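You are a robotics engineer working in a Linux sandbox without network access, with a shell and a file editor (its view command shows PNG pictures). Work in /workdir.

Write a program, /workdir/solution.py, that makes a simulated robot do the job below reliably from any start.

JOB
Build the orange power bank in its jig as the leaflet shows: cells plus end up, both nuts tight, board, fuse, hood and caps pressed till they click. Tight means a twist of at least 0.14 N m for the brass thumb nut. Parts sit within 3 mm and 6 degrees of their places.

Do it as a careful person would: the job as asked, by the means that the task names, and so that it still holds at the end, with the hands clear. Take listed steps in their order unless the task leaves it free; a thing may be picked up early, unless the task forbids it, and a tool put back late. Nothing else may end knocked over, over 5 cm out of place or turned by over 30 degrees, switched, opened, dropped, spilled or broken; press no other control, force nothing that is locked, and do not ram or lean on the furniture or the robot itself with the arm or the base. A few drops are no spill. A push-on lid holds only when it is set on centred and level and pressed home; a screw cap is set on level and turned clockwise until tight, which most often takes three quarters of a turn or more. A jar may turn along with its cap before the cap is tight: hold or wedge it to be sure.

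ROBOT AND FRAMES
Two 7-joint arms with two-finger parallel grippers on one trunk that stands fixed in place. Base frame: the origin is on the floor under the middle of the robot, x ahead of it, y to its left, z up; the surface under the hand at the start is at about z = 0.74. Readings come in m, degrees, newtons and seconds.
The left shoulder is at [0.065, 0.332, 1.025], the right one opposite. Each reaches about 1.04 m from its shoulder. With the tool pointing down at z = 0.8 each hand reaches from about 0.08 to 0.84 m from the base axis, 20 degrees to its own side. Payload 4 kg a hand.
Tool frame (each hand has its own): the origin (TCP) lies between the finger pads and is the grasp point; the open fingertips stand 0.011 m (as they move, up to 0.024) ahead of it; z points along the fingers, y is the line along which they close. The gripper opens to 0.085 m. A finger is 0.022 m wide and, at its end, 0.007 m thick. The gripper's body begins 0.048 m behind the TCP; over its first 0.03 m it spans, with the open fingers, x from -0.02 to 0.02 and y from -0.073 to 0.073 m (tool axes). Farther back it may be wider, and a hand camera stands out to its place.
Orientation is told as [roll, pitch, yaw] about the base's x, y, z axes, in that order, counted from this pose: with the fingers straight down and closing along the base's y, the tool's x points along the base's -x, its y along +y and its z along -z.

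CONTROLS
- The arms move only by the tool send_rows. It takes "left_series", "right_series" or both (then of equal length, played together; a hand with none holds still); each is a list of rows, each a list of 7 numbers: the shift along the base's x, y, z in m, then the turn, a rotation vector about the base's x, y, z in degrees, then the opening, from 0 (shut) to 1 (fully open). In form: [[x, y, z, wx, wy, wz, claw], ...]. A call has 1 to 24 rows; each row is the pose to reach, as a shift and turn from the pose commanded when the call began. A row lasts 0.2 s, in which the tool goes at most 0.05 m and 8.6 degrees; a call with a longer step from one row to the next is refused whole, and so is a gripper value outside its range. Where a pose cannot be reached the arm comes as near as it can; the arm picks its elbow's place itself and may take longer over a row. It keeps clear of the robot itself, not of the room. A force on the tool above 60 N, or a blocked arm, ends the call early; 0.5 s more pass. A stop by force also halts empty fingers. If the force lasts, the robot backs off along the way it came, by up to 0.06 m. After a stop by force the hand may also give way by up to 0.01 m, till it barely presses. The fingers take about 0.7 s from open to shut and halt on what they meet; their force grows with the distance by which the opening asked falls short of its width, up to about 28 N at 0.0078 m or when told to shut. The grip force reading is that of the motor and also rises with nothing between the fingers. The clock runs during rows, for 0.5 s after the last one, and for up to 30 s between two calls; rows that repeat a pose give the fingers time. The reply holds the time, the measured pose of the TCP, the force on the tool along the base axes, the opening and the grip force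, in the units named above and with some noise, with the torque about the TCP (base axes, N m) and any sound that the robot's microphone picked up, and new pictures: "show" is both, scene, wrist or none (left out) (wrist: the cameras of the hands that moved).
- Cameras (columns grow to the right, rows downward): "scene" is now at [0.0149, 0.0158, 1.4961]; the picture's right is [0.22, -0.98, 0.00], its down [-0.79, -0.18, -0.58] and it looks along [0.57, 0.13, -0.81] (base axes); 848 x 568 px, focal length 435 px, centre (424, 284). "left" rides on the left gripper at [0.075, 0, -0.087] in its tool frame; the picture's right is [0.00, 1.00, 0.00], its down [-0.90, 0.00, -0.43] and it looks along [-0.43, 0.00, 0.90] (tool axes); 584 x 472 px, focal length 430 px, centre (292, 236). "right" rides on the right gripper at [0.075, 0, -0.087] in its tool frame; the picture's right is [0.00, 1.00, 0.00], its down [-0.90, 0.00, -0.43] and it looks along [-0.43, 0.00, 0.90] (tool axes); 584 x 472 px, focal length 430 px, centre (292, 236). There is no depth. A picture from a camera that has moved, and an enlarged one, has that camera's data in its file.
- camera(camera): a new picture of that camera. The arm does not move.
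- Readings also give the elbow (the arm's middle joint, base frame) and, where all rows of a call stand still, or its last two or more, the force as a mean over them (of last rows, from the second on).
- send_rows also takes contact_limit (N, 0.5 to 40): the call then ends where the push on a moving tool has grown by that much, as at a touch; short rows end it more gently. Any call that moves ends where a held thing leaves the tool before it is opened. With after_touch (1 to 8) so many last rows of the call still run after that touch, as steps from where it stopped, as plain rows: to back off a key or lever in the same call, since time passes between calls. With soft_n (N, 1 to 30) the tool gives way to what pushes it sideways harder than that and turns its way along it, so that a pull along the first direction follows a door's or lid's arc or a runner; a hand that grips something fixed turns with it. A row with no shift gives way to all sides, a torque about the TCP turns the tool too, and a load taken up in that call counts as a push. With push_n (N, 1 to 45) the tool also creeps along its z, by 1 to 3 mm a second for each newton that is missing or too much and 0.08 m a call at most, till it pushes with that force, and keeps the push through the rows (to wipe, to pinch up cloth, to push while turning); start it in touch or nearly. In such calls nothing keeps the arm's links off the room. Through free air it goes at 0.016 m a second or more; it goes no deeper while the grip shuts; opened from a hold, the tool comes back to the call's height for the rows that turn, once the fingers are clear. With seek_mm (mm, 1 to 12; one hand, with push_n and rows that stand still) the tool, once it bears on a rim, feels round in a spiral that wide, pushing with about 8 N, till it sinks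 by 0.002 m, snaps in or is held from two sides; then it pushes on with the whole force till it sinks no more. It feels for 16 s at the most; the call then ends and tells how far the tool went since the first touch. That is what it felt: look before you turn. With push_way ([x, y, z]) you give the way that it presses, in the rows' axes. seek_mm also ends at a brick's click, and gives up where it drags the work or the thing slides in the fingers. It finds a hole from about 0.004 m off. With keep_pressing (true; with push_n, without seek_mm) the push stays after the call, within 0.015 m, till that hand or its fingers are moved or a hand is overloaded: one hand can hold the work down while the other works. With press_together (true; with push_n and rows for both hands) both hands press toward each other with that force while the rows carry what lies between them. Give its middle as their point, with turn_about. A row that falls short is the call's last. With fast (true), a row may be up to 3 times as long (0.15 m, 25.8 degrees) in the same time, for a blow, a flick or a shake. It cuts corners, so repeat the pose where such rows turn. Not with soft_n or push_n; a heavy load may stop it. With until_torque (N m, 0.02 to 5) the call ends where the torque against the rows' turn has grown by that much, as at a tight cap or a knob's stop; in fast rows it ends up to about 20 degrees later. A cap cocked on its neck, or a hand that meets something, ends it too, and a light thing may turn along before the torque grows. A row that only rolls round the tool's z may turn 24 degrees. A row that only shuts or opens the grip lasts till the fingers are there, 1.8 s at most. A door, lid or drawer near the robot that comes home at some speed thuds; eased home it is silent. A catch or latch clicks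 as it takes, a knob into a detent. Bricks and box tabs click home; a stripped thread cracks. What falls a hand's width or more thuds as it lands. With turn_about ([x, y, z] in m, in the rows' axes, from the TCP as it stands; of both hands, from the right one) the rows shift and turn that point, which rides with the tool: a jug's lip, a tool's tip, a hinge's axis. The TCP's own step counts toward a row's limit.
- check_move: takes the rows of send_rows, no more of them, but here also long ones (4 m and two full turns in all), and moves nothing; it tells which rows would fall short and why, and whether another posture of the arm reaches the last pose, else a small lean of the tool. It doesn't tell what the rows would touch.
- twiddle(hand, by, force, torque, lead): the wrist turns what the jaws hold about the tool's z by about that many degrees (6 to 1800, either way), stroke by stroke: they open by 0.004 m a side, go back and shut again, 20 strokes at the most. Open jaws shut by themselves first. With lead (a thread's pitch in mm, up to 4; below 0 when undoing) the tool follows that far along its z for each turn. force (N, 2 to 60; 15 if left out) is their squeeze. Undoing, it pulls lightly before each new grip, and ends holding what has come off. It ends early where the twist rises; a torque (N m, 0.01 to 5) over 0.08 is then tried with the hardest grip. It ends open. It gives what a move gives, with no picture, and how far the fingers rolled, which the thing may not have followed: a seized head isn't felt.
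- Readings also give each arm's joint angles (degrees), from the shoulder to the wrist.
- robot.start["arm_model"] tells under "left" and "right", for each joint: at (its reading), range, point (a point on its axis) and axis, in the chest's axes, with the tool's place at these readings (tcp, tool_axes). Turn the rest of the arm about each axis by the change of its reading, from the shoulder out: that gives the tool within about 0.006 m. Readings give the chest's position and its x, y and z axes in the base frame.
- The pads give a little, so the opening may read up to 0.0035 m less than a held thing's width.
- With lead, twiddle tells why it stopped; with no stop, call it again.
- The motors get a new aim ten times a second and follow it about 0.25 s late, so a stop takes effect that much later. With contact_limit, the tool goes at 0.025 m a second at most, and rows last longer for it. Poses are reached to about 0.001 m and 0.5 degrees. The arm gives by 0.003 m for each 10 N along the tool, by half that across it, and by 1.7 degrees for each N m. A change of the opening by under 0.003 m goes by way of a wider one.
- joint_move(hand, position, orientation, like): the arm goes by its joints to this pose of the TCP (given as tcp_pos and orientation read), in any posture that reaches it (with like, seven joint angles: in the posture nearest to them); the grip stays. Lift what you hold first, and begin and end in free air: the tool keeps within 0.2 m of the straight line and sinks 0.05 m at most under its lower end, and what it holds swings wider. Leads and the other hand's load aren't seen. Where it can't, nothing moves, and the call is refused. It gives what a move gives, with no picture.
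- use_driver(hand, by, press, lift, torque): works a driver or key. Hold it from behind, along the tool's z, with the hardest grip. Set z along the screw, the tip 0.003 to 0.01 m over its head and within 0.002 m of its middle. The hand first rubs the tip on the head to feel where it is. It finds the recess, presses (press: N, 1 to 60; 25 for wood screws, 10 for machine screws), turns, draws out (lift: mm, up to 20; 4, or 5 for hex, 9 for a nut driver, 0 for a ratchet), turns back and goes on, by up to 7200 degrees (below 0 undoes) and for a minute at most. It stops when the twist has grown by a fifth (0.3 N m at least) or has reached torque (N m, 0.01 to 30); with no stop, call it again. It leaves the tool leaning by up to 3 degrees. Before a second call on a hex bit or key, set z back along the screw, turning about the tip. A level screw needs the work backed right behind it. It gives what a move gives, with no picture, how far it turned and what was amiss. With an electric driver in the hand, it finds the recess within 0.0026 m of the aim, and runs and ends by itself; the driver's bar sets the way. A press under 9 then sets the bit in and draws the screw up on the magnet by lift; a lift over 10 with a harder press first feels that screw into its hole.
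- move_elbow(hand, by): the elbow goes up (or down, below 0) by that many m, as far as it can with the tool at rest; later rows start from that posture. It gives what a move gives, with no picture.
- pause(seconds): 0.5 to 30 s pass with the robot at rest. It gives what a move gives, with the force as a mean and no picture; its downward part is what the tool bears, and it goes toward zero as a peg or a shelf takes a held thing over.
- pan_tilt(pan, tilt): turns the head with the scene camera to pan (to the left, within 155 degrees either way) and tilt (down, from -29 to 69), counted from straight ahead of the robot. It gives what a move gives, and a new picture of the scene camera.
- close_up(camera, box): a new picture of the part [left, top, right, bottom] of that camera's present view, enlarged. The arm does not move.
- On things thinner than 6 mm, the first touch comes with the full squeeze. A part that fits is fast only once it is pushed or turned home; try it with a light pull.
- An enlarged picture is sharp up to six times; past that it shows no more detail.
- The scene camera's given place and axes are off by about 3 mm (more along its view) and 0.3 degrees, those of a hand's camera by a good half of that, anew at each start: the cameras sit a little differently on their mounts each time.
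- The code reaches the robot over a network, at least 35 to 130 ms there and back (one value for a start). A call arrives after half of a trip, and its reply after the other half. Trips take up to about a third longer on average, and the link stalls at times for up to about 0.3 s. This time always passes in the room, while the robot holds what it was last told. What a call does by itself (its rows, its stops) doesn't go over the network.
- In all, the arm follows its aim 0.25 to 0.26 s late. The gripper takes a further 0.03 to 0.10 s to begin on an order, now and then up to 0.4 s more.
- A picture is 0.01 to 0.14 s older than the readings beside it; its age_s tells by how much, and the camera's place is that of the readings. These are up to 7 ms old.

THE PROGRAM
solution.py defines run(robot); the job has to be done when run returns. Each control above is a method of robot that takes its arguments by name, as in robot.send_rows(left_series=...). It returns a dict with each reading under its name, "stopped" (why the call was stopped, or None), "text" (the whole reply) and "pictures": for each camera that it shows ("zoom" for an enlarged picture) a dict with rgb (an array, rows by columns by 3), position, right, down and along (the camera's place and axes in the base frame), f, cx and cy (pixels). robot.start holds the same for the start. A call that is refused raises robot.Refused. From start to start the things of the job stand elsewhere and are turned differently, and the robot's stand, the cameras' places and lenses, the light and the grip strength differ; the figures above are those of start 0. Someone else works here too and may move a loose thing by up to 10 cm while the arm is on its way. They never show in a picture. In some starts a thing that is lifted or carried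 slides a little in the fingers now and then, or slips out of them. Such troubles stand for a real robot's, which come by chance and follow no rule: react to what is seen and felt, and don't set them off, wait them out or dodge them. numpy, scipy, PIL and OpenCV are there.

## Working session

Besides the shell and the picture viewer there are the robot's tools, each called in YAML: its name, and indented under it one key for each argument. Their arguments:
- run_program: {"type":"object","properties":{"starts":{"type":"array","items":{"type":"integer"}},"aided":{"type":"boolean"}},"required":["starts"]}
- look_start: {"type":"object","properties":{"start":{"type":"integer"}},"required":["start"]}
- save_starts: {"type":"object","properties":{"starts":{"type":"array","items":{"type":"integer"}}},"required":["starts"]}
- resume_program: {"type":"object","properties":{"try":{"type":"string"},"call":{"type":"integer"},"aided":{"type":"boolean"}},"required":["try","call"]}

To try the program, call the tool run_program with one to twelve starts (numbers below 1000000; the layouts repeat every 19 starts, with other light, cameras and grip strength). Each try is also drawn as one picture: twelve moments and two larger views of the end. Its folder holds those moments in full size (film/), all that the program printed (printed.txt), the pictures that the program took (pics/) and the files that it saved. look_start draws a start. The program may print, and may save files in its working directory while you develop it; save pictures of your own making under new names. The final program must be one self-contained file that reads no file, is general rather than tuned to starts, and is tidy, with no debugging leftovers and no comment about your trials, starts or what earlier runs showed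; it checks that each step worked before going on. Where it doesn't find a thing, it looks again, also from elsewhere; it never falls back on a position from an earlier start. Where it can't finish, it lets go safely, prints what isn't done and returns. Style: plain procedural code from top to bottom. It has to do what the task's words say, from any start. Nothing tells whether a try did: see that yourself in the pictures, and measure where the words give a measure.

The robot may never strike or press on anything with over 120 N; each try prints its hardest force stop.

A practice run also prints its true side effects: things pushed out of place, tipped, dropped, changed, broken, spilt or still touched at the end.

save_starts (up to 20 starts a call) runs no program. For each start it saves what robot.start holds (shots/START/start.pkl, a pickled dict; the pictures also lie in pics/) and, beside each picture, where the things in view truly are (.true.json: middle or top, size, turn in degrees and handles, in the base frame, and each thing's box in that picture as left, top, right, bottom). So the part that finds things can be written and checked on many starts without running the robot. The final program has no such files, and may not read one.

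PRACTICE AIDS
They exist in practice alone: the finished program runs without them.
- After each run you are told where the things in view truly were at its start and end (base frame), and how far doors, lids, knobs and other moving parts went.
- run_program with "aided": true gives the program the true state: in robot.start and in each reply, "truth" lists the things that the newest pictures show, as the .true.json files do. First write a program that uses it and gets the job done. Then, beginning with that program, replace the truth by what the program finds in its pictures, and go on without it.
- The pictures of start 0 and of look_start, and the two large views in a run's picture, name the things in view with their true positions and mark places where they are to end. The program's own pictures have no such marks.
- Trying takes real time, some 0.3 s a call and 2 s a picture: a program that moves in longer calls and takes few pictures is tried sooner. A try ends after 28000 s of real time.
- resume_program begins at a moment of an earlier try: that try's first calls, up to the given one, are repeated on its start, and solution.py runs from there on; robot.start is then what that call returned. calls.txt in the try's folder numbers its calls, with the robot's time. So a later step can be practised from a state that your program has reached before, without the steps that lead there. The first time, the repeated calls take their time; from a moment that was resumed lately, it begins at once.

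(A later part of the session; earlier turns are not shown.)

```bash
cd /workdir; cat src/c_fit.py src/c2_grip.py src/c3_map.py
```

```text
from b_shapes import *  #dev
# ---------------------------------------------------------------- fitting shapes to pictures

SHADES = {"light": (0.33, 0.33, 0.33), "dark": (-0.33, -0.33, -0.33), "any": (0.33, 0.33, 0.33),
          "teal": (-1, 0.8, 0.2), "red": (1, -0.7, -0.3), "not red": (-1, 0.7, 0.3), "blue": (-1, 0, 1),
          "not blue": (1, 0, -1), "yellow": (0.5, 0.5, -1), "orange": (1, 0, -1)}


def project(pic, points):
    d = apply(inv(pic["T"]), points)
    return d[..., :2] / np.maximum(d[..., 2:], 1) * pic["f"] + pic["centre"]


def in_view(pic, uv, border=4):
    return ((uv > border) & (uv < np.array(pic["log"].shape[1::-1]) - border)).all(-1)


def sample(image, uv):
    uv = (uv - 0.5).astype(np.float32)
    return cv2.remap(image, uv[..., 0], uv[..., 1], cv2.INTER_LINEAR, borderMode=cv2.BORDER_REPLICATE)


def hidden(shape, T, points, eye, grow=-0.15):
    """Tells for each point whether the shape lies between it and the eye."""
    points, eye = apply(inv(T), points), apply(inv(T), eye)
    hit = np.zeros(len(points), bool)
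    for normals, offsets in shape["planes"]:
        t = (offsets + grow - points @ normals.T) / ((rate := (eye - points) @ normals.T) + 1e-9)
        hit |= np.maximum(np.where(rate < 0, t, 0).max(1), 0) < np.where(rate >= 0, t, 1).min(1)
    return hit


def silhouette(pic, shape, T, grow=0.0):
    mask = np.zeros(pic["log"].shape[:2], np.uint8)
    for hull in shape["hulls"]:
        outline = cv2.convexHull(np.int32(project(pic, apply(T, hull))))
        cv2.fillConvexPoly(mask, outline, 1)
        width = 2 * grow * pic["f"] / norm(apply(T, hull.mean(0)) - pic["T"][:3, 3])
        cv2.polylines(mask, [outline], True, 1, int(np.clip(width, 1, 200)))
    return mask > 0


def find_edges(shape, T, pic, reach):
    """Looks across the shape's visible outline, as far as reach, for the picture's edges."""
    eye = pic["T"][:3, 3]
    to_eye = unit(apply(inv(T), eye) - shape["point"])
    a, b = (to_eye * shape["face"]).sum(1), (to_eye * shape["other_face"]).sum(1)
    i = np.flatnonzero(np.where(shape["is_mark"], a > 0.3, a * b < 0))
    X = apply(T, shape["point"][i])
    uv = project(pic, X)
    seen = in_view(pic, uv) & ~hidden(shape, T, X, eye)
    seen[seen] = ~pic["covered"][tuple(np.int32(uv[seen]).T[::-1])]
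    i, X, uv = i[seen], X[seen], uv[seen]
    if len(i) < 3:
        return None
    tangent = shape["tangent"][i] @ T[:3, :3].T
    across = np.cross(unit(X - eye), tangent)
    length = shape["length"][i] * norm(across)
    across = unit(across) * np.sign((across * (shape["outward"][i] @ T[:3, :3].T)).sum(1))[:, None]
    normal = unit((across @ pic["T"][:3, :3])[:, :2])
    scale = ((project(pic, X + 0.1 * across) - uv) * normal).sum(1) * 10 + 1e-6
    span = max(reach * scale.mean(), 2.5)
    pitch = max(span / 16, 0.5)
    gap = int(np.ceil(max(1.5, 0.15 * scale.mean()) / pitch))
    steps = np.arange(-round(span / pitch) - gap, round(span / pitch) + gap + 1) * pitch
    line, aside = uv[:, None] + steps[:, None] * normal[:, None], normal[:, None, ::-1] * (1.5, -1.5)
    colours = sum(sample(pic["log"], line + s * aside) for s in (-1, 0, 1)) / 3
    profile = (colours * np.array([SHADES[key] for key in shape["key"][i]])[:, None]).sum(2)
    drop, at = profile[:, :-2 * gap] - profile[:, 2 * gap:], steps[gap:-gap]
    drop = np.where((shape["key"][i] == "any")[:, None], np.abs(drop), drop)
    best = np.argmax(np.minimum(drop, 0.3 + 0.3 * drop) * np.exp(-0.7 * (at / span) ** 2), 1)
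    near = np.clip(best[:, None] + np.arange(-gap, gap + 1), 0, len(at) - 1)
    mass = np.take_along_axis(drop, near, 1)
    strength = mass.max(1)
    mass = np.maximum(mass - 0.5 * strength[:, None], 1e-6)
    offset = (mass * at[near]).sum(1) / mass.sum(1)
    return dict(index=i, X=X, across=across, error=offset / scale, scale=scale, length=length, normal=normal,
                uv=uv + offset[:, None] * normal, weight=length * np.clip(strength / 0.1 - 0.4, 0, 1))


def fit(shape, T, pics, reaches, spread=(30, 30, 30, 30, 30, 30), guess=None, axes=np.eye(3)):
    """Draws the pose onto the edges in the pictures. The spread tells how far it is likely to be
    shifted along and turned about the axes from the guess. Returns the pose and the share of
    the outline that was found."""
    guess = T if guess is None else guess
    basis = np.kron(np.eye(2), axes)
    prior = basis @ np.diag(1 / np.square(spread)) @ basis.T
    for reach in reaches:
        found = [e for pic in pics if (e := find_edges(shape, T, pic, reach))]
        if not found:
            return T, 0.0
        e = {key: np.concatenate([each[key] for each in found]) for key in found[0]}
        centre = apply(T, shape["middle"])
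        J = np.c_[e["across"], np.radians(np.cross(e["X"] - centre, e["across"]))]
        drift = np.r_[centre - apply(guess, shape["middle"]), turn_between(guess, T)]
        noise, rest = np.maximum(reach / 4, 0.35 / e["scale"]), e["error"] / 2
        for _ in range(4):
            w = e["weight"] / (noise ** 2 + rest ** 2) / 10
            step = np.linalg.solve(J.T * w @ J + prior, J.T * w @ e["error"] - prior @ drift)
            rest = e["error"] - J @ step
        T = frame(centre + step[:3], turn(step[3:])) @ shifted(T, -centre)
    agreed = e["weight"] * np.exp(-(rest / (reach / 2 + 0.7 / e["scale"])) ** 2)
    return T, agreed.sum() / (e["length"].sum() + 10)


from c_fit import *  #dev
# ---------------------------------------------------------------- the gripper

MOUNT = frame([75, 0, -87], np.array([[0, 1, 0], [-0.9026, 0, -0.4305], [-0.4305, 0, 0.9026]]).T)


def fingertip(width):
    """How far the fingertips stand ahead of the TCP at this opening."""
    return np.sqrt(57.5 ** 2 - (width / 2 - 5.5) ** 2) - 33


def lattice(x, y, z):
    return np.stack(np.meshgrid(x, y, z), -1).reshape(-1, 3)


def finger(width, opening):
    """Points on the pad, its backing and the links of one finger, between two openings."""
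    tip, y = fingertip(width), opening / 2
    across = np.linspace(width / 2, y + 6.5, 2 + int((opening - width + 13) / 8))
    pad = np.r_[lattice(np.linspace(-11, 11, 7), across, [tip]), lattice([-11, 11], across, tip - np.r_[3, 7, 12, 19, 28])]
    backing = lattice([-7, -2.5, 2.5, 7], [y + 10, y + 13.5], [tip - 6, tip - 14, tip - 24])
    links = np.r_[lattice([-20, -10, 0, 10, 20], [width / 2, y + 8, y + 16], [tip - 38, tip - 48]),
                  lattice([-12, 0, 12], [y + 24], [tip - 34]), lattice([-14, 0, 14], [y + 33], [tip - 45])]
    return pad, backing, links


@lru_cache
def gripper(width, opening):
    """Points on the two fingertips, and points on the rest of the hand and the wrist."""
    pad, backing, links = finger(width, opening)
    half = np.r_[links, lattice([-16, 0, 16], np.linspace(opening / 2 + 33, 64 + opening / 8, 3)[1:], [-52, -66, -85]),
                 lattice([-20, -7, 7, 20], [0, 12, 24], [-48]), lattice([60, 72, 85, 97], [0, 12, 24], [-68, -113]),
                 lattice([97], [0, 12, 24], [-83, -98]), lattice([-28, -41, -54], [0, 12, 24], [-68, -120])]
    rings = [np.c_[disc(d, corners=16), np.full(16, z)] for d, z in ((76, -72), (80, -110), (90, -160), (96, -230), (110, -310))]
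    tips = np.r_[pad, backing]
    return np.r_[tips, tips * (1, -1, 1)], np.vstack([half, half * (1, -1, 1), *rings])


def finger_mask(pic, tool, opening):
    """Where the hand's own fingers stand in its camera's picture."""
    mask = np.zeros(pic["log"].shape[:2], np.uint8)
    pad, backing, links = finger(opening, opening)
    for piece in (np.r_[pad, pad - 12 * UP], np.r_[backing, links, links - 20 * UP]):
        for side in (1, -1):
            outline = cv2.convexHull(np.int32(np.clip(project(pic, apply(tool, piece * (1, side, 1))), -9000, 9000)))
            cv2.fillConvexPoly(mask, outline, 1)
            cv2.polylines(mask, [outline], True, 1, int(pic["f"] / 60))
    return mask > 0


from c2_grip import *  #dev
# ---------------------------------------------------------------- the bench as a map of heights

WALL = -335
LEAFLET_SLOPE = np.tan(np.radians(60))
MAP = np.stack(np.meshgrid(np.arange(-360, 480), np.arange(-340, 520)), -1)


def on_bench(T):
    return inv(S["bench"]) @ T


def middle_of(thing):
    return apply(thing["T"], SHAPES[thing["kind"]]["middle"])


def corners_of(thing):
    return apply(on_bench(thing["T"]), SHAPES[thing["kind"]]["corners"])


def leaflet_foot():
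    """The leaflet leans back from a line that lies behind all the things on the bench."""
    return max([205] + [(corners_of(thing) @ [0, 1, -1 / LEAFLET_SLOPE]).max() + 3 for thing in S["things"]])


def relief(without=None, room=True):
    """The heights of the known things, mm by mm, and with room those of the wall and the leaflet."""
    heights = np.zeros(MAP.shape[:2], np.float32)
    if room:
        heights[:] = np.where(MAP[..., 0] < WALL, 2000, np.maximum(MAP[..., 1] - leaflet_foot(), 0) * LEAFLET_SLOPE)
    for thing in (thing for thing in S["things"] if thing is not without):
        shape, T = SHAPES[thing["kind"]], on_bench(thing["T"])
        for hull, (normals, offsets) in zip(shape["hulls"], shape["planes"]):
            outline = np.maximum(np.int32(apply(T, hull)[:, :2] - MAP[0, 0]), 0)
            window = np.s_[outline[:, 1].min():outline[:, 1].max() + 2, outline[:, 0].min():outline[:, 0].max() + 2]
            normals = normals @ T[:3, :3].T + 1e-9
            z = (offsets + normals @ T[:3, 3] - MAP[window] @ normals[:, :2].T) / normals[:, 2]
            top, bottom = z[..., normals[:, 2] > 0].min(-1), z[..., normals[:, 2] < 0].max(-1)
            heights[window] = np.maximum(heights[window], np.where(top > bottom, top, 0))
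    return heights


def widened(heights, by):
    return cv2.dilate(heights, cv2.getStructuringElement(cv2.MORPH_ELLIPSE, (2 * by + 1, 2 * by + 1)))


def height_at(heights, points):
    x, y = (np.clip(np.int32(points[..., i] + (0.5 - MAP[0, 0, i])), 0, MAP.shape[1 - i] - 1) for i in (0, 1))
    return heights[y, x]


def gap(heights, points):
    """How far the points, given against the bench, stay above the heights."""
    return (points[..., 2] - height_at(heights, points)).min(-1)


def sight_blocked(heights, X, eye):
    return gap(heights, apply(inv(S["bench"]), X + np.arange(10, 150, 3)[:, None] * unit(eye - X))) < 0
```

```bash
cd /workdir; cat src/d_find.py src/e_move.py
```

```text
from c3_map import *  #dev
# ---------------------------------------------------------------- finding things

# Ranges of lightness and saturation (logarithms against the bench top) and of hue.
COLOURS = {
    "jig": [(-3, -0.55), (0, 0.17), (0, 360)], "hood": [(-1.2, 0.4), (0.45, 2), (75, 97)],
    "cell": [(-1.6, 0.3), (0.2, 2), (175, 218)], "rack": [(-1, -0.3), (0.035, 0.2), (240, 320)],
    "bar": [(-0.6, -0.12), (0.035, 0.16), (250, 320)], "pad": [(-1, 0), (0.5, 2), (15, 55)],
    "plate": [(-1.5, -0.3), (0.4, 2), (15, 48)], "board": [(-1.3, 0.1), (0.2, 2), (240, 288)],
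    "spacer": [(0.07, 1), (0, 0.11), (0, 360)], "nut": [(-1.2, 0.7), (0.15, 1.1), (96, 135)],
    "fuse": [(-1, 0.5), (0.35, 2), (99, 130)], "blue cap": [(-1.1, 0.3), (0.22, 2), (238, 280)],
    "black cap": [(-3, -0.85), (0, 0.17), (0, 360)]}
COUNT = {"cell": 8, "nut": 2, "black cap": 2}
FIXTURES = ("jig", "rack", "bar", "pad")
SMALL = ("fuse", "nut", "blue cap", "black cap")
ROUND = ("cell", "nut", "blue cap")
MISTAKEN_FOR = {"jig": ("rack", "bar", "black cap"), "rack": ("bar", "black cap"), "bar": ("black cap",),
                "pad": ("plate",), "hood": ("pad", "plate", "fuse", "nut", "black cap"),
                "cell": ("cell", "nut", "black cap"), "plate": ("fuse", "nut", "black cap"),
                "board": ("blue cap", "black cap")}
LEVEL, ON_SIDE, ON_END, OVERTURNED = np.eye(3), turn([90, 0, 0]), turn([0, 90, 0]), turn([180, 0, 0])
RESTS = {"nut": [LEVEL, ON_END], "blue cap": [LEVEL, ON_END, OVERTURNED], "fuse": [ON_SIDE, LEVEL, ON_END, OVERTURNED],
         "black cap": [LEVEL, ON_SIDE, ON_END, OVERTURNED]}
PITCH = 1.5
BENCH = np.stack(np.meshgrid(np.arange(-335, 420, PITCH), np.arange(-315, 235, PITCH)), -1)


def bench_colour(pics):
    pixels = np.vstack([pic["log"][::4, ::4][~pic["covered"][::4, ::4]] for pic in pics])
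    low, high = np.percentile(pixels.mean(1), [45, 95])
    return np.median(pixels[(pixels.mean(1) >= low) & (pixels.mean(1) <= high)], 0)


def coloured(pic, kind):
    """The pixels that have the colour of this kind of thing."""
    if "masks" not in pic:
        log = pic["log"] - S["ground"]
        pixels = log[::4, ::4][~pic["covered"][::4, ::4]]
        bare = (np.ptp(pixels, axis=1) < 0.08) & (np.abs(pixels.mean(1)) < 0.3)
        log -= np.median(pixels[bare], 0) if bare.mean() > 0.1 else 0
        red, green = log[..., 0] - log[..., 1], log[..., 1] - log[..., 2]
        tint = np.dstack([log.mean(2), np.hypot(red, green), (np.degrees(np.arctan2(green, red)) + 30) % 360])
        masks = {name: cv2.inRange(tint, *map(tuple, np.transpose(ranges).tolist())) > 0 for name, ranges in COLOURS.items()}
        masks["nut"] |= tint[..., 0] > 0.33
        pic["masks"] = sum(np.uint16(mask) << i for i, mask in enumerate(masks.values()))
    return pic["masks"] & (1 << list(COLOURS).index(kind)) > 0


def stencil(shape, T):
    """The view from above: the body counts for, its holes and its surroundings against."""
    half = int(shape["size"] / 2 / PITCH) + 6
    body, holes = np.zeros((2, 2 * half + 1, 2 * half + 1), np.uint8)
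    cv2.fillConvexPoly(body, cv2.convexHull(np.int32(np.round(apply(T, shape["hulls"][0])[:, :2] / PITCH + half))), 1)
    for outline, _, _ in shape["marks"] if tilt(T) < 1 and shape is not SHAPES["jig"] else ():
        ring = outline.mean(0) + 0.8 * (outline - outline.mean(0))
        cv2.fillConvexPoly(holes, np.int32(np.round(ring @ T[:2, :2].T / PITCH + T[:2, 3] / PITCH + half)), 1)
    around = cv2.dilate(body, np.ones((9, 9))) > cv2.dilate(body, np.ones((3, 3)))
    against = around + 3.0 * holes
    return np.float32((body > holes) / (body > holes).sum() - against / against.sum())


def resting(kind, R, x=0.0, y=0.0):
    """The pose, against the bench, of a thing that rests there with this turn."""
    shape = SHAPES[kind]
    return frame([*([x, y] - (R @ shape["middle"])[:2]), -(shape["corners"] @ R[2]).min()], R)


def spots(kind, rest, pics, count, heights):
    """The likeliest poses of this kind of thing, judged by its colour and outline as seen from above."""
    shape, small = SHAPES[kind], kind in SMALL
    ground = height_at(heights, BENCH) * small
    points = apply(S["bench"], np.dstack([BENCH, ground + apply(resting(kind, rest), shape["hulls"][0])[:, 2].max()]))
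    total, most, seen = np.zeros((3, *ground.shape), np.float32)
    for pic in pics:
        blind = pic["covered"].copy()
        for thing in S["things"]:
            if kind in MISTAKEN_FOR.get(thing["kind"], ()) or thing["kind"] in SMALL:
                blind |= silhouette(pic, SHAPES[thing["kind"]], thing["T"], 2)
        uv = project(pic, points)
        shown = in_view(pic, uv) & (sample(np.float32(blind), uv) == 0)
        layer = sample(np.float32(coloured(pic, kind)), uv) * shown
        if small:
            _, label, stats, _ = cv2.connectedComponentsWithStats(np.uint8(layer > 0.5))
            layer[stats[label, cv2.CC_STAT_AREA] * PITCH ** 2 > 1300] = 0
        total, most, seen = total + layer, np.maximum(most, layer), seen + shown
    plan = total / np.maximum(seen, 1)
    plan = (plan + most) / 2 if small else plan
    yaws = [0] if kind in ROUND and rest is LEVEL else np.arange(0, 180, 30 if small else 7.5)
    poses = [resting(kind, turn(yaw * UP) @ rest) for yaw in yaws]
    scores = np.array([cv2.filter2D(plan, -1, stencil(shape, T)) for T in poses])
    best, found = scores.max(0), []
    floor = max(0.17, 0.35 * best.max())
    while len(found) < count and best.max() > floor:
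        at = np.unravel_index(best.argmax(), best.shape)
        found.append(S["bench"] @ shifted(poses[scores[:, at[0], at[1]].argmax()], [*BENCH[at], ground[at]]))
        best[norm(BENCH - BENCH[at]) < min(shape["size"] / 3, 40) + 6 * small - 9 * (kind == "cell")] = 0
    return found


def match(kind, T, pics):
    """How well the colours in the pictures bear out this pose, from 0 to 1."""
    shape, shared, joint = SHAPES[kind], 0, 30
    for pic in pics:
        mask, body, rim = coloured(pic, kind), silhouette(pic, shape, T), silhouette(pic, shape, T, 4)
        shared += (mask & body & ~pic["covered"]).sum()
        joint += ((mask & rim | body) & ~pic["covered"]).sum()
    return shared / joint


def variants(kind, T, rests=4):
    """The ways in which a thing seen at about this pose may lie."""
    middle = apply(T, SHAPES[kind]["middle"])
    if kind in SMALL:
        turns = [turn(yaw * UP) @ rest for rest in RESTS[kind][:rests] for upright in [abs(rest[2, 2]) > 0.9]
                 for yaw in ([0] if upright and kind in ROUND else range(0, 180 if upright else 360, 30))]
    else:
        alike = kind in FIXTURES or kind == "cell" and tilt(T) < 45
        turns = [turn(yaw * UP) @ T[:3, :3] for yaw in ([0] if alike else [0, 180])]
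    return [frame(middle - R @ SHAPES[kind]["middle"], R) for R in turns]


def levelled(kind, T):
    """Lays a thing flat on the bench if its pose is all but that."""
    T = shifted(T, -UP * min(0, apply(on_bench(T), SHAPES[kind]["corners"])[:, 2].min()))
    local = on_bench(T)
    axis = np.abs(local[2, :3]).argmax()
    lean = np.cross(local[:3, axis] * np.sign(local[2, axis]), UP)
    middle = apply(local, SHAPES[kind]["middle"])
    flat = resting(kind, turn(np.degrees(lean)) @ local[:3, :3], *middle[:2])
    near = norm(lean) * SHAPES[kind]["size"] < 2.5 and abs(apply(flat, SHAPES[kind]["middle"])[2] - middle[2]) < 1.5
    return S["bench"] @ flat if near else T


def settle(kind, guesses, pics, reach, spread):
    """Fits all guesses roughly and the better ones closely; returns the best pose and its score."""
    shape, results = SHAPES[kind], []
    rough = [(*fit(shape, T, pics, (reach, reach * 0.6, reach * 0.35), spread), T) for T in guesses]
    reaches = [r for r in (5, 3, 2, 1.5, 1, 0.7) if r < max(reach * 0.4, 1.1)]
    for T, _, guess in sorted(rough, key=lambda r: -r[1])[:6]:
        T, share = fit(shape, T, pics, reaches, spread, guess)
        usual = tilt(T) > 60 if kind == "fuse" else tilt(T) < 40
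        results.append((T, share * match(kind, T, pics) ** (1 if kind in SMALL else 0.5) * (1 if usual else 0.88)))
    return max(results, key=lambda r: r[1])


def best_views(kind, T, pics, heights, count=4):
    """The pictures that show this place best. Seen from straight above, brass only glares."""
    X, rated = apply(T, SHAPES[kind]["middle"]), []
    for pic in pics:
        uv, eye = project(pic, X), pic["T"][:3, 3]
        if in_view(pic, uv, 12 if kind in SMALL else -20):
            column, row = np.clip(np.int32(uv), 0, np.array(pic["covered"].shape[::-1]) - 1)
            hindered = pic["covered"][row, column] or sight_blocked(heights, X, eye)
            glares = kind == "nut" and angle_between(eye - X, UP) < 14
            if not (hindered and kind in SMALL):
                rated.append((norm(uv - pic["centre"]) / pic["f"] + hindered + 2 * glares, pic))
    rated.sort(key=lambda r: r[0])
    return [pic for i, (cost, pic) in enumerate(rated[:count]) if cost < 2 or i == 0]


def missing(kind):
    return COUNT.get(kind, 1) - sum(thing["kind"] == kind for thing in S["things"])


def forget(thing):
    S["things"] = [other for other in S["things"] if other is not thing]


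def loose(kind=None):
    return [thing for thing in S["things"] if not thing["fixed"] and kind in (None, thing["kind"])]


def take_stock(pics):
    """Drops the known things that have gone, and adds the missing ones that the pictures show."""
    for thing in loose():
        views = best_views(thing["kind"], thing["T"], pics, relief(thing, False))
        if len(views) > 1 and max(match(thing["kind"], thing["T"], [pic]) for pic in views) < 0.2:
            forget(thing)
    searches = [[(kind, LEVEL)] for kind in ("hood", "cell", "rack", "bar", "pad", "plate", "board", "spacer")]
    for search in searches + [[("cell", ON_END)], [(kind, RESTS[kind][0]) for kind in SMALL]]:
        found, heights = [], relief(room=False)
        for kind, rest in search:
            stands = kind in FIXTURES + ("hood", "cell") and rest is LEVEL
            spread = (20, 20, 1, 1, 1, 20) if stands or kind in SMALL else (20, 20, 5, 6, 6, 20)
            for seed in spots(kind, rest, pics, missing(kind) + 3, heights) if missing(kind) else ():
                views = best_views(kind, seed, pics, heights, 3 if kind in SMALL else 4)
                guesses = variants(kind, seed, 2 if kind in ("fuse", "black cap") else 1)
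                T, score = settle(kind, guesses, views, 4 if kind in SMALL + ROUND else 12, spread)
                doubts = sum(kind == other and norm(T[:3, 3] - X) < 12 for other, X in S["mistaken"])
                score *= 0.6 ** doubts * (0.7 if len(views) < 2 else 1)
                found.append(dict(kind=kind, T=T, score=score, fixed=kind in FIXTURES))
                S.setdefault("dbg", []).append((kind, T, score, match(kind, T, views)))  #dev
        for new in sorted(found, key=lambda thing: -thing["score"]):
            taken = [norm(middle_of(new) - middle_of(t)) < 12 for t in S["things"] if t["kind"] in SMALL + ROUND]
            if new["score"] > (0.12 if new["kind"] in SMALL else 0.2) and missing(new["kind"]) and not any(taken):
                S["things"].append(new)


def calibrate(pics, jig, doubt):
    """Finds how a hand's camera sits on its mount, and the jig's pose, from the cell pockets."""
    pockets = make_shape([(rect(1, 1), 0, 1, None)], SHAPES["jig"]["marks"])
    starts = [shifted(jig, doubt * np.array([x, y, 0])) for x in (-1, 0, 1) for y in (-1, 0, 1)]
    jig = max((fit(pockets, T, pics, (6, 4, 3), (20, 20, 1, 0.01, 0.01, 5)) for T in starts), key=lambda r: r[1])[0]
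    jig = frame([*jig[:2, 3], starts[0][2, 3]]) @ spun(heading(jig[:, 0]))
    spread = np.array([2, 2, 2, 0.2, 0.2, 0.2, 5, 5, 0.5, 1e-3, 1e-3, 2, 0.2])

    def nudge(x):
        return frame(x[:3], turn(x[3:6]))

    def misfit(x):
        errors = []
        for pic, e in found:
            uv = project({**pic, "T": pic["T"] @ nudge(x)}, apply(jig @ nudge(x[6:]), pockets["point"][e["index"]]))
            error = ((uv - e["uv"]) * e["normal"]).sum(1) / e["scale"] + x[12]
            errors.append(error / np.hypot(1, 3 * error / reach) * np.sqrt(e["weight"] / e["length"]))
        return np.concatenate([*errors, x / spread])

    x = np.zeros(13)
    for reach in (4, 3, 2, 1.5, 1, 0.7):
        found = [(pic, e) for pic in pics
                 if (e := find_edges(pockets, jig @ nudge(x[6:]), {**pic, "T": pic["T"] @ nudge(x)}, reach))]
        x = least_squares(misfit, x, x_scale=spread).x
    S["cal"] = x  #dev
    pics = [{**pic, "T": pic["T"] @ nudge(x)} for pic in pics]
    return nudge(x), jig @ nudge(x[6:]), fit(pockets, jig @ nudge(x[6:]), pics, [1], [0.01] * 6)[1]

from d_find import *  #dev
# ---------------------------------------------------------------- moving the arms

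OPEN = 85
OTHER = {"left": "right", "right": "left"}
PARKED = {"left": frame([270, 300, 1020], turn(170 * UP) @ DOWN), "right": frame([300, -420, 1020], turn(160 * UP) @ DOWN)}


class Mishap(Exception):
    """A step went wrong in a way that a new attempt may mend."""


def tcp(hand):
    R = Rotation.from_euler("xyz", S["reply"][hand + "_orientation"], degrees=True).as_matrix() @ DOWN
    return frame(1000 * np.array(S["reply"][hand + "_tcp_pos"]), R)


def opening(hand):
    return 1000 * S["reply"][hand + "_opening"]


def note(reply):
    """Keeps the readings, listens for a click and checks that nothing has left a hand."""
    S["reply"] = reply
    S["clicked"] |= "snap" in reply["text"]
    dev_note(reply)  #dev
    for hand, held in list(S["held"].items()):
        if opening(hand) < held["width"] - 4:
            del S["held"][hand]
            S["places to check"].append(tcp(hand)[:3, 3])
            raise Mishap(f"the {held['kind']} slipped out of the {hand} hand")
    return reply


def posture(hand, T):
    """The joint angles for this tool pose, with the elbow straight above the arm's line."""
    side = 1 if hand == "left" else -1
    wrist = T[:3, 3] - 309.5 * T[:3, 2] - [60, 330 * side, 1025]
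    span = norm(wrist)
    elbow = np.arccos(np.clip((span ** 2 - 420.8 ** 2 - 314.4 ** 2) / (2 * 420.8 * 314.4), -1, 1))
    lift = np.arccos(wrist[2] / span) - np.arctan2(314.4 * np.sin(elbow), 420.8 + 314.4 * np.cos(elbow))
    pan, lift, elbow = heading(wrist), np.degrees(lift), np.degrees(elbow)
    M = (turn(UP * pan) @ turn([0, lift + elbow, 0])).T @ T[:3, :3] * (-1, -1, 1)
    roll, bend = heading(M[:, 2]), angle_between(M[:, 2], UP)
    twist = heading([M[0, 0] + M[1, 1], M[1, 0] - M[0, 1]])
    if abs(roll) > 125:
        roll, bend = roll - 180 * np.sign(roll), -bend
    return np.array([-side * pan, lift, 0, elbow, side * roll, bend, side * ((twist - roll + 180) % 360 - 180)])


def strain(hand, T):
    """How awkward this pose is for the arm; infinite where it is out of reach."""
    q = posture(hand, T)
    excess = np.maximum([45 - q[3], q[3] - 120, abs(q[5]) - 92, 35 - q[5], (abs(q[6]) - 125) / 2], 0) / 20
    change = np.abs(q - S["reply"][hand + "_joint angles"]).max()
    return np.inf if excess.max() > 1 else (excess ** 2).sum() + change / 400


def move(hand, *path, grip=None, step=44, **options):
    """Goes along straight lines through the poses. Returns why it was stopped, if it was."""
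    S["grip"][hand] = S["grip"][hand] if grip is None else min(grip, OPEN)
    poses = [tcp(hand)]
    for T in path or poses[:]:
        A = poses[-1]
        shift, spin = T[:3, 3] - A[:3, 3], turn_between(A, T)
        only_rolls = norm(shift) < 0.01 and norm(np.cross(spin, A[:3, 2])) < 0.01
        n = int(max(norm(shift) / step, norm(spin) / (22 if only_rolls else 8.2))) + 1
        poses += [frame(A[:3, 3] + s * shift, turn(s * spin) @ A[:3, :3]) for s in np.arange(1, n + 1) / n]
    for first in range(0, len(poses) - 1, 16):
        A = poses[first]
        rows = [[*(T[:3, 3] - A[:3, 3]) / 1000, *turn_between(A, T), S["grip"][hand] / OPEN] for T in poses[first + 1:first + 17]]
        stopped = note(S["robot"].send_rows(**{hand + "_series": np.array(rows).tolist()}, **options))["stopped"]
        if stopped and not options:
            raise Mishap(f"the {hand} arm was stopped: {stopped}")
        if stopped:
            return stopped
    return None


def align(hand, T, tolerance=0.5):
    for _ in range(4):
        if norm((tcp(hand) - T)[:3, 3] * (1, 1, 0.5)) < tolerance and norm(turn_between(tcp(hand), T)) < tolerance:
            break
        move(hand, T)


def swing(hand, T):
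    angles = Rotation.from_matrix(T[:3, :3] @ DOWN).as_euler("xyz", degrees=True).tolist()
    reply = note(S["robot"].joint_move(hand=hand, position=(T[:3, 3] / 1000).tolist(), orientation=angles,
                                       like=posture(hand, T).tolist()))
    if reply["stopped"]:
        raise Mishap(f"the {hand} arm was stopped: {reply['stopped']}")


def aloft(hand, T, clearance):
    """The pose, raised until the hand and its load clear all that stands on the bench."""
    held = S["held"].get(hand)
    load = [apply(held["offset"], SHAPES[held["kind"]]["corners"])] if held else []
    lowest = apply(on_bench(T), np.vstack([*gripper(20, OPEN), *load]))[:, 2].min()
    highest = max(corners_of(thing)[:, 2].max() for thing in S["things"])
    return shifted(T, UP * max(0, highest + clearance - lowest))


def roomy(T):
    """The nearest pose in which the hand can turn any way without meeting the wall or the leaflet."""
    x, y, z = on_bench(T)[:3, 3]
    return frame(apply(S["bench"], [max(x, WALL + 135), min(y, 170), z]), T[:3, :3])


def travel(hand, T, grip=None):
    """Goes up, across and down to the pose; a large turn is made by the joints, in free air."""
    A = tcp(hand)
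    change = np.abs(posture(hand, aloft(hand, T, 20)) - S["reply"][hand + "_joint angles"])
    if change[2] < 12 and change[6] < 90 and norm(turn_between(A, T)) < 32:
        move(hand, aloft(hand, A, 20), aloft(hand, T, 20), grip=grip)
    else:
        start, end = aloft(hand, A, 70), aloft(hand, T, 70)
        if np.abs(roomy(start) - A).max() > 5:
            move(hand, start, roomy(start), grip=grip)
        swing(hand, roomy(end))
        if np.abs(roomy(end) - end).max() > 5:
            move(hand, end, grip=grip)
    if np.abs(tcp(hand) - T).max() > 3 or grip not in (None, S["grip"][hand]):
        move(hand, T, grip=grip)


def park(hand):
    if norm((tcp(hand) - PARKED[hand])[:3, 3]) > 60:
        travel(hand, PARKED[hand])


# ---------------------------------------------------------------- looking

def picture(shot, T):
    log = cv2.GaussianBlur(np.log(shot["rgb"] + np.float32(12)), (0, 0), 0.8)
    return dict(log=log, T=T, f=shot["f"], centre=np.array([shot["cx"], shot["cy"]]), covered=np.zeros(log.shape[:2], bool))


def look(hand, X=None, size=None):
    """A picture from the hand's camera, enlarged on a patch of this size round the point X."""
    note(S["robot"].pause(seconds=0.5))
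    T = tcp(hand) @ S["mount"][hand]
    if size is None:
        shot = S["robot"].camera(camera=hand)["pictures"][hand]
    else:
        lens = S["robot"].start["pictures"][hand]
        whole, d = np.array(lens["rgb"].shape[1::-1]), apply(inv(T), X)
        half = whole / 2 * np.clip(lens["f"] * size / norm(d) / whole[1], 1 / 6, 0.99)
        at = np.clip(d[:2] / d[2] * lens["f"] + [lens["cx"], lens["cy"]], half, whole - half)
        shot = S["robot"].close_up(camera=hand, box=[*(at - half).tolist(), *(at + half).tolist()])["pictures"]["zoom"]
    pic = picture(shot, T)
    pic["covered"] = finger_mask(pic, tcp(hand), opening(hand))
    dev_pic(hand, shot, pic)  #dev
    return pic


def look_at(hand, X, distance, size=None, earlier=(), thing=None, twist=None):
    """Takes the camera to where it sees X well, from another side than in the earlier pictures."""
    heights, hand_points, options = relief(thing), np.vstack(gripper(OPEN, OPEN)), []
    sight, walls = widened(heights, 5) if thing else heights * 0, np.maximum(widened(heights, 20), 55)
    for slant, azimuth in product((20, 32, 44), range(0, 360, 30)):
        R = turn(azimuth * UP) @ turn([0, slant, 0])
        eye = X + distance * R[:, 2]
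        sameness = sum(max(0, 1 - angle_between(R[:, 2], pic["T"][:3, 3] - X) / 38) for pic in earlier)
        cost = (slant - 20) / 20 + 6 * sameness + 8 * sight_blocked(sight, X, eye)
        for roll in range(0, 360, 30):
            T = frame(eye, R @ turn(roll * UP) @ DOWN) @ inv(MOUNT)
            off_twist = 0 if twist is None else abs((heading(-T[:, 0]) - twist + 180) % 360 - 180) / 20
            options.append((cost + off_twist + (angle_between(T[:3, 2], -UP) / 60) ** 2 + 2 * strain(hand, T), T))
    for cost, T in sorted(options, key=lambda option: option[0]):
        if cost + strain(hand, roomy(aloft(hand, T, 70))) < np.inf and gap(walls, apply(on_bench(T), hand_points)) > 15:
            park(OTHER[hand])
            travel(hand, T, OPEN)
            return look(hand, X, size)
    raise Mishap(f"the {hand} camera finds no view of the place")
```

```bash
cd /workdir; cat src/f_plan.py src/g_survey.py
```

```text
from e_move import *  #dev
# ---------------------------------------------------------------- choosing grips

# The faces that may be gripped: the solid's number, the closing axis and half the usable length.
PINCHES = {"cell": [(0, 1, 0)], "spacer": [(0, 1, 25)], "plate": [(1, 1, 15), (1, 0, 7)], "nut": [(0, 1, 0)],
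           "board": [(4, 1, 7), (5, 1, 7)], "fuse": [(0, 1, 9.5), (0, 0, 2.75)], "hood": [(0, 1, 25)],
           "black cap": [(0, 1, 6.5), (0, 0, 3), (1, 0, 2.2)], "blue cap": [(0, 1, 0), (1, 1, 0)]}
KEEP_ABOVE = {"plate": 2.4, "board": 5}
# In a handover the giving fingers stay below this height on the part, the taking ones above it.
SHARE_AT = {"cell": 38, "nut": 4.2, "fuse": 5.3, "black cap": 2.4, "blue cap": 2}
SLACKS = {10: 0, 5.5: 0.5}
MAX_LEAN = 52


def symmetries(kind):
    return [spun(angle) for angle in range(0, 360, 15 if kind in ROUND else 180 if kind in SMALL else 360)]


def pinch_frame(kind, pinch, angle, flip):
    """The tool's pose on the part with the fingertips at the middle of the face, and the width."""
    outline, bottom, top, _ = SHAPES[kind]["solids"][pinch[0]]
    width = np.ptp(outline, axis=0)[pinch[1]]
    R = turn(UP * 90 * (1 - pinch[1])) @ turn([0, angle, 0]) @ turn(UP * flip) @ DOWN
    return frame([*outline.mean(0), (bottom + top) / 2] - fingertip(width) * R[:, 2], R), width


@lru_cache
def pad_places(kind, pinch, angle, flip, low, high):
    """The places of the TCP at which the pads cover enough of the face, and how poor each is."""
    shape, half = SHAPES[kind], pinch[2]
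    _, bottom, top, _ = shape["solids"][pinch[0]]
    G, width = pinch_frame(kind, pinch, angle, flip)
    along, up = np.linspace(-half, half, 13 if half else 1), ((np.arange(32) + 0.5) / 32 - 0.5) * (top - bottom)
    face = (lattice(along, [0], up) if pinch[1] else lattice([0], along, up)) @ G[:3, :3]
    (left, _, near), (right, _, far) = face.min(0), face.max(0)
    shifts = lattice(np.linspace(left - 8, right + 8, 33), [0], np.linspace(near + 2, min(far + 4, near + 26), 20))
    on_pad = (np.abs(face[:, 0] - shifts[:, :1]) <= 11) & (face[:, 2] <= shifts[:, 2:])
    enough = (min(2 * half, 22) + 1) * min(top - bottom - 1.5, 16)
    cover = np.minimum(on_pad.mean(1) * (2 * half + 1) * (top - bottom) / enough, 1)
    centre = on_pad @ face / np.maximum(on_pad.sum(1), 1)[:, None]
    flaws = 3 * (1 - cover) + 0.03 * np.abs(centre[:, 0] - shifts[:, 0]) + 0.02 * np.abs(centre[:, 0]) + 0.002 * shifts[:, 2]
    places, tips = apply(G, shifts), gripper(width, width + max(SLACKS))[0] @ G[:3, :3].T
    good = (cover >= 0.27) & (places[:, 2] + tips[:, 2].min() >= low) & (places[:, 2] + tips[:, 2].max() <= high)
    for i, (normals, offsets) in enumerate(shape["planes"]):
        if i != pinch[0]:
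            good[good] = ((places[good, None] + tips) @ normals.T - offsets).max(2).min(1) > 0.5
    return places[good], flaws[good] + (0.5 if pinch[1] == 0 else 0)


def obstacle_maps(without=None):
    heights = relief(without)
    return [widened(heights, by) for by in (1, 3, 7)]


def crowding(maps, P, R, places, width):
    """For each place of the TCP on a part at P: the cost of the tight room, and the opening to use."""
    P, costs = on_bench(P), []
    for slack, penalty in SLACKS.items():
        tips, body = (np.float32(apply(P, places)[:, None] + points @ (P[:3, :3] @ R).T) for points in gripper(width, width + slack))
        free = gap(maps[0], tips) > 0.8
        free[free] = gap(maps[2], body[free]) > 4
        costs.append(np.where(free, penalty + 0.7 * (gap(maps[1], tips) < 0.8), np.inf))
    return np.min(costs, 0), width + np.array(list(SLACKS))[np.argmin(costs, 0)]


def effort(hand, T):
    """The cost of working at this tool pose and of getting there from above."""
    lean = angle_between(T[:3, 2], -UP)
    if lean > MAX_LEAN:
        return np.inf
    failures = sum(norm((T - F)[:3, 3]) < 20 and norm(turn_between(T, F)) < 18 for F in S["failed grips"])
    high = frame([*T[:2, 3], S["bench"][2, 3] + 215], T[:3, :3])
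    return (lean / 25) ** 2 + strain(hand, T) + strain(hand, high) / 4 + strain(hand, roomy(high)) / 4 + 2 * failures


def grips(hand, kind, sites, maps, low=-99, high=999, count=1):
    """The best grips that suit the part at all these poses, each turned as its symmetry allows."""
    low, spins, options, found = max(low, KEEP_ABOVE.get(kind, low)), symmetries(kind), [], []
    for pinch, angle, flip in product(PINCHES[kind], range(-180, 180, 10), (0, 180) if len(spins) == 1 else (0,)):
        G, width = pinch_frame(kind, pinch, angle, flip)
        efforts = np.array([[effort(hand, P @ spin @ G) for spin in spins] for P in sites])
        options.append((efforts.min(1).sum(), efforts, G[:3, :3], width, (pinch, angle, flip)))
    for bound, efforts, R, width, key in sorted(options, key=lambda option: option[0]):
        if bound >= (found[count - 1]["cost"] if len(found) >= count else np.inf):
            break
        places, flaws = pad_places(kind, *key, low, high)
        if not len(places):
            continue
        costs, openings = np.full((2, *efforts.shape, len(places)), np.inf)
        for i, j in np.argwhere(np.isfinite(efforts)):
            costs[i, j], openings[i, j] = crowding(maps, sites[i] @ spins[j], R, places, width)
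        costs += efforts[..., None]
        total = flaws + costs.min(1).sum(0)
        k = total.argmin()
        j = costs[0, :, k].argmin()
        if total[k] < np.inf:
            found.append(dict(cost=total[k], tool=spins[j] @ frame(places[k], R), width=width, opening=openings[0, j, k]))
            found.sort(key=lambda grip: grip["cost"])
    return found[:count]


def fitting_pose(held, seats, maps):
    """Of a part's poses at its seat, the one that best suits the hand as it holds the part now."""
    G, options = inv(held["offset"]), []
    for P in seats:
        costs, openings = zip(*(crowding(maps, shifted(P, rise * UP), G[:3, :3], G[None, :3, 3], held["width"]) for rise in (0, 2.5)))
        options.append((min(costs[0][0], costs[1][0] + 2) + effort("left", P @ G), P, openings[np.isinf(costs[0][0]) * 1][0]))
    cost, P, release = min(options, key=lambda option: option[0])
    if cost == np.inf:
        raise Mishap(f"the {held['kind']} sits askew in the fingers")
    return P, release


def hands_clear(give, take):
    """Tells whether the two hands keep clear of each other on the same part."""
    hands = [[apply(grip["tool"], points) for points in gripper(grip["width"], grip["width"] + 12)] for grip in (give, take)]
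    gaps = [cdist(np.vstack(a), b[1]).min() for a, b in (hands, hands[::-1])]
    return angle_between(give["tool"][:3, 2], take["tool"][:3, 2]) > 70 and min(gaps) > 18


def meeting_pose(give, take):
    """The pose in the air in which both hands reach the part most easily, and its cost."""
    across, options = unit(take["tool"][:3, 2] - give["tool"][:3, 2]), []
    upright = Rotation.align_vectors([[0, -1, 0]], [across])[0].as_matrix()
    for yaw, pitch, roll in product((0, -25, 25), (0, -20, 20), range(0, 360, 20)):
        P = frame([440, 20, S["bench"][2, 3] + 240], turn(yaw * UP) @ turn([pitch, 0, 0]) @ turn([0, roll, 0]) @ upright)
        tools = {"right": P @ give["tool"], "left": P @ take["tool"]}
        options.append((sum(strain(hand, T) + strain(hand, T @ frame([0, 0, -70])) + (angle_between(T[:3, 2], -UP) / 70) ** 2
                            for hand, T in tools.items()), P))
    return min(options, key=lambda option: option[0])


def plan_handover(thing, seat, maps):
    """A grip for the right hand on the lying part, one for the left that suits the seat, and their meeting."""
    kind, plans = thing["kind"], []
    if kind not in SHARE_AT:
        return None
    gives = grips("right", kind, [thing["T"]], maps, high=SHARE_AT[kind], count=6)
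    takes = grips("left", kind, [seat], maps, low=SHARE_AT[kind] + 1.2, count=3) if gives else []
    pairs = [({**give, "tool": give["tool"] @ spun(flip)}, {**take, "tool": spin @ take["tool"]})
             for give, take, flip, spin in product(gives, takes, (0, 180), symmetries(kind)[::6 if kind in ROUND else 1])]
    for give, take in sorted(pairs, key=lambda pair: pair[0]["cost"] + pair[1]["cost"]):
        pick_up = thing["T"] @ give["tool"]
        room = crowding(maps, thing["T"], give["tool"][:3, :3], give["tool"][None, :3, 3], give["width"])[0][0]
        if len(plans) < 6 and effort("right", pick_up) + room < np.inf and hands_clear(give, take):
            cost, P = meeting_pose(give, take)
            cost += give["cost"] + take["cost"] + strain("right", pick_up)
            plans += [dict(cost=cost, give=give, take=take, meeting=P)] if cost < np.inf else []
    return min(plans, key=lambda plan: plan["cost"], default=None)


def free_spot(kind):
    """A clear place in front of the jig that both hands reach."""
    room = cv2.distanceTransform(np.uint8(relief() == 0), cv2.DIST_L2, 3)
    score = np.minimum(room, SHAPES[kind]["size"] / 2 + 45) - 0.08 * norm(MAP - (130, -130))
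    score[(np.abs(MAP - (90, -150)) > (190, 90)).any(-1)] = -np.inf
    return MAP[np.unravel_index(score.argmax(), score.shape)]

from f_plan import *  #dev
# ---------------------------------------------------------------- getting to know the bench

SEARCH_AREA = frame([565, 205, 740], turn(-90 * UP))
STILL = [0.01] * 6


def jig_candidates(pan):
    """Where the head's camera sees something like the jig, the likeliest first."""
    shot = note(S["robot"].pan_tilt(pan=pan, tilt=54))["pictures"]["scene"]
    centre = np.array([shot["cx"], shot["cy"]])
    half = 0.44 * shot["f"] * centre / centre[0]
    shot = S["robot"].close_up(camera="scene", box=[*(centre - half).tolist(), *(centre + half).tolist()])["pictures"]["zoom"]
    axes = Rotation.from_matrix(np.c_[shot["right"], shot["down"], shot["along"]]).as_matrix()
    pics = [picture(shot, frame(1000 * np.array(shot["position"]), axes))]
    S.update(bench=SEARCH_AREA, things=[], ground=bench_colour(pics))
    fits = [settle("jig", [T], pics, 12, (20, 20, 2, 1, 1, 20)) for T in spots("jig", LEVEL, pics, 4, relief(room=False))]
    return [frame([*T[:2, 3], SEARCH_AREA[2, 3]]) @ spun(heading(T[:, 0]) % 180 - 180)
            for T, score in sorted(fits, key=lambda r: -r[1]) if score > 0.15]


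def calibrate_hand(hand, doubt):
    """Looks at the empty jig from four sides. Returns its pose, or None if it isn't the jig."""
    S["mount"][hand], pics = MOUNT, []
    for x, twist in ((-60, 180), (60, 180), (0, 110), (0, 280)):
        pics.append(look_at(hand, apply(S["bench"], [x / 6, 0, 48]), 210, 160, pics[-2:], twist=twist))
    fix, jig, share = calibrate(pics, S["bench"], doubt)
    dev_print("cal", hand, f"{share:.2f}", jig[:3, 3], S["cal"][:6])  #dev
    S["mount"][hand] = MOUNT @ fix
    return jig if share > 0.55 else None


def find_jig():
    for pan in (15, 0, 30):
        for T in jig_candidates(pan)[:2]:
            S.update(bench=T, things=[dict(kind="jig", T=T, fixed=True)])
            jig = calibrate_hand("left", 8)
            if jig is not None:
                S.update(bench=jig, things=[dict(kind="jig", T=jig, fixed=True)])
                if calibrate_hand("right", 0) is not None:
                    return
        park("right")
        park("left")
    raise Mishap("the jig was not found")


def sweep():
    """Looks over the whole bench, each time with the camera turned another way."""
    twist, shift = ((180, 0), (100, 40), (260, -40))[S["sweeps"] % 3]
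    S["sweeps"] += 1
    columns = (-240, -60, 120, 300)
    places = [(x + shift, y, 0) for y, way in ((-180, 1), (-30, -1), (125, 1)) for x in columns[::way]]
    pics = [look_at("left", apply(S["bench"], place), 330, twist=twist) for place in places]
    S["ground"] = bench_colour(pics)
    take_stock(pics)
    dev_stock(pics)  #dev


def look_around(X):
    x, y, _ = apply(inv(S["bench"]), X)
    X, pics = apply(S["bench"], [np.clip(x, -260, 320), np.clip(y, -220, 150), 0]), []
    for _ in range(3):
        pics.append(look_at("left", X, 320, earlier=pics))
    take_stock(pics)
    dev_stock(pics)  #dev


def colour_centre(kind, X, pics):
    """Where the lines of sight cross that go through the patches of this kind's colour nearest to X."""
    A, b = 0.001 * np.eye(3), 0.001 * X
    for pic in pics:
        _, _, stats, centres = cv2.connectedComponentsWithStats(np.uint8(coloured(pic, kind) & ~pic["covered"]))
        scale = pic["f"] / norm(X - pic["T"][:3, 3])
        centres = centres[1:][stats[1:, cv2.CC_STAT_AREA] > 50 * scale ** 2]
        if len(centres):
            uv = centres[norm(centres - project(pic, X)).argmin()]
            ray = pic["T"][:3, :3] @ unit(np.r_[uv - pic["centre"], pic["f"]])
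            across = np.eye(3) - np.outer(ray, ray)
            A, b = A + across, b + across @ pic["T"][:3, 3]
    return np.linalg.solve(A, b)


def inspect(thing):
    """Measures a thing's pose from close by. Forgets the thing if it isn't there."""
    kind, X, pics = thing["kind"], middle_of(thing), []
    size = SHAPES[kind]["size"]
    for _ in range(2):
        pics.append(look_at("left", X, 230 + size / 4, size + 40, pics, thing))
    guesses = variants(kind, thing["T"])
    if kind in SMALL and 2 < norm(shift := colour_centre(kind, X, pics) - X) < 20:
        guesses += variants(kind, shifted(thing["T"], shift))
    spread = (8, 8, 8, 20, 20, 20) if kind in SMALL else (10, 10, 5, 6, 6, 20)
    T, score = settle(kind, guesses, pics, 4 if kind in SMALL + ROUND else 8, spread)
    dev_show("inspect", kind, T, pics, f"{score:.2f}")  #dev
    if score < 0.27:
        forget(thing)
        S["mistaken"].append((kind, thing["T"][:3, 3]))
        S["places to check"].append(X)
        return False
    thing.update(T=levelled(kind, T), pics=pics)
    return True


def locate(kind):
    """A loose part of this kind, measured from close by."""
    for _ in range(6):
        while S["places to check"]:
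            look_around(S["places to check"].pop())
        if not loose(kind):
            sweep()
        parts = sorted(loose(kind), key=lambda thing: (thing.get("tries", 0), -thing["score"]))
        if parts and inspect(parts[0]):
            return parts[0]
    raise Mishap(f"no {kind} was found")
```

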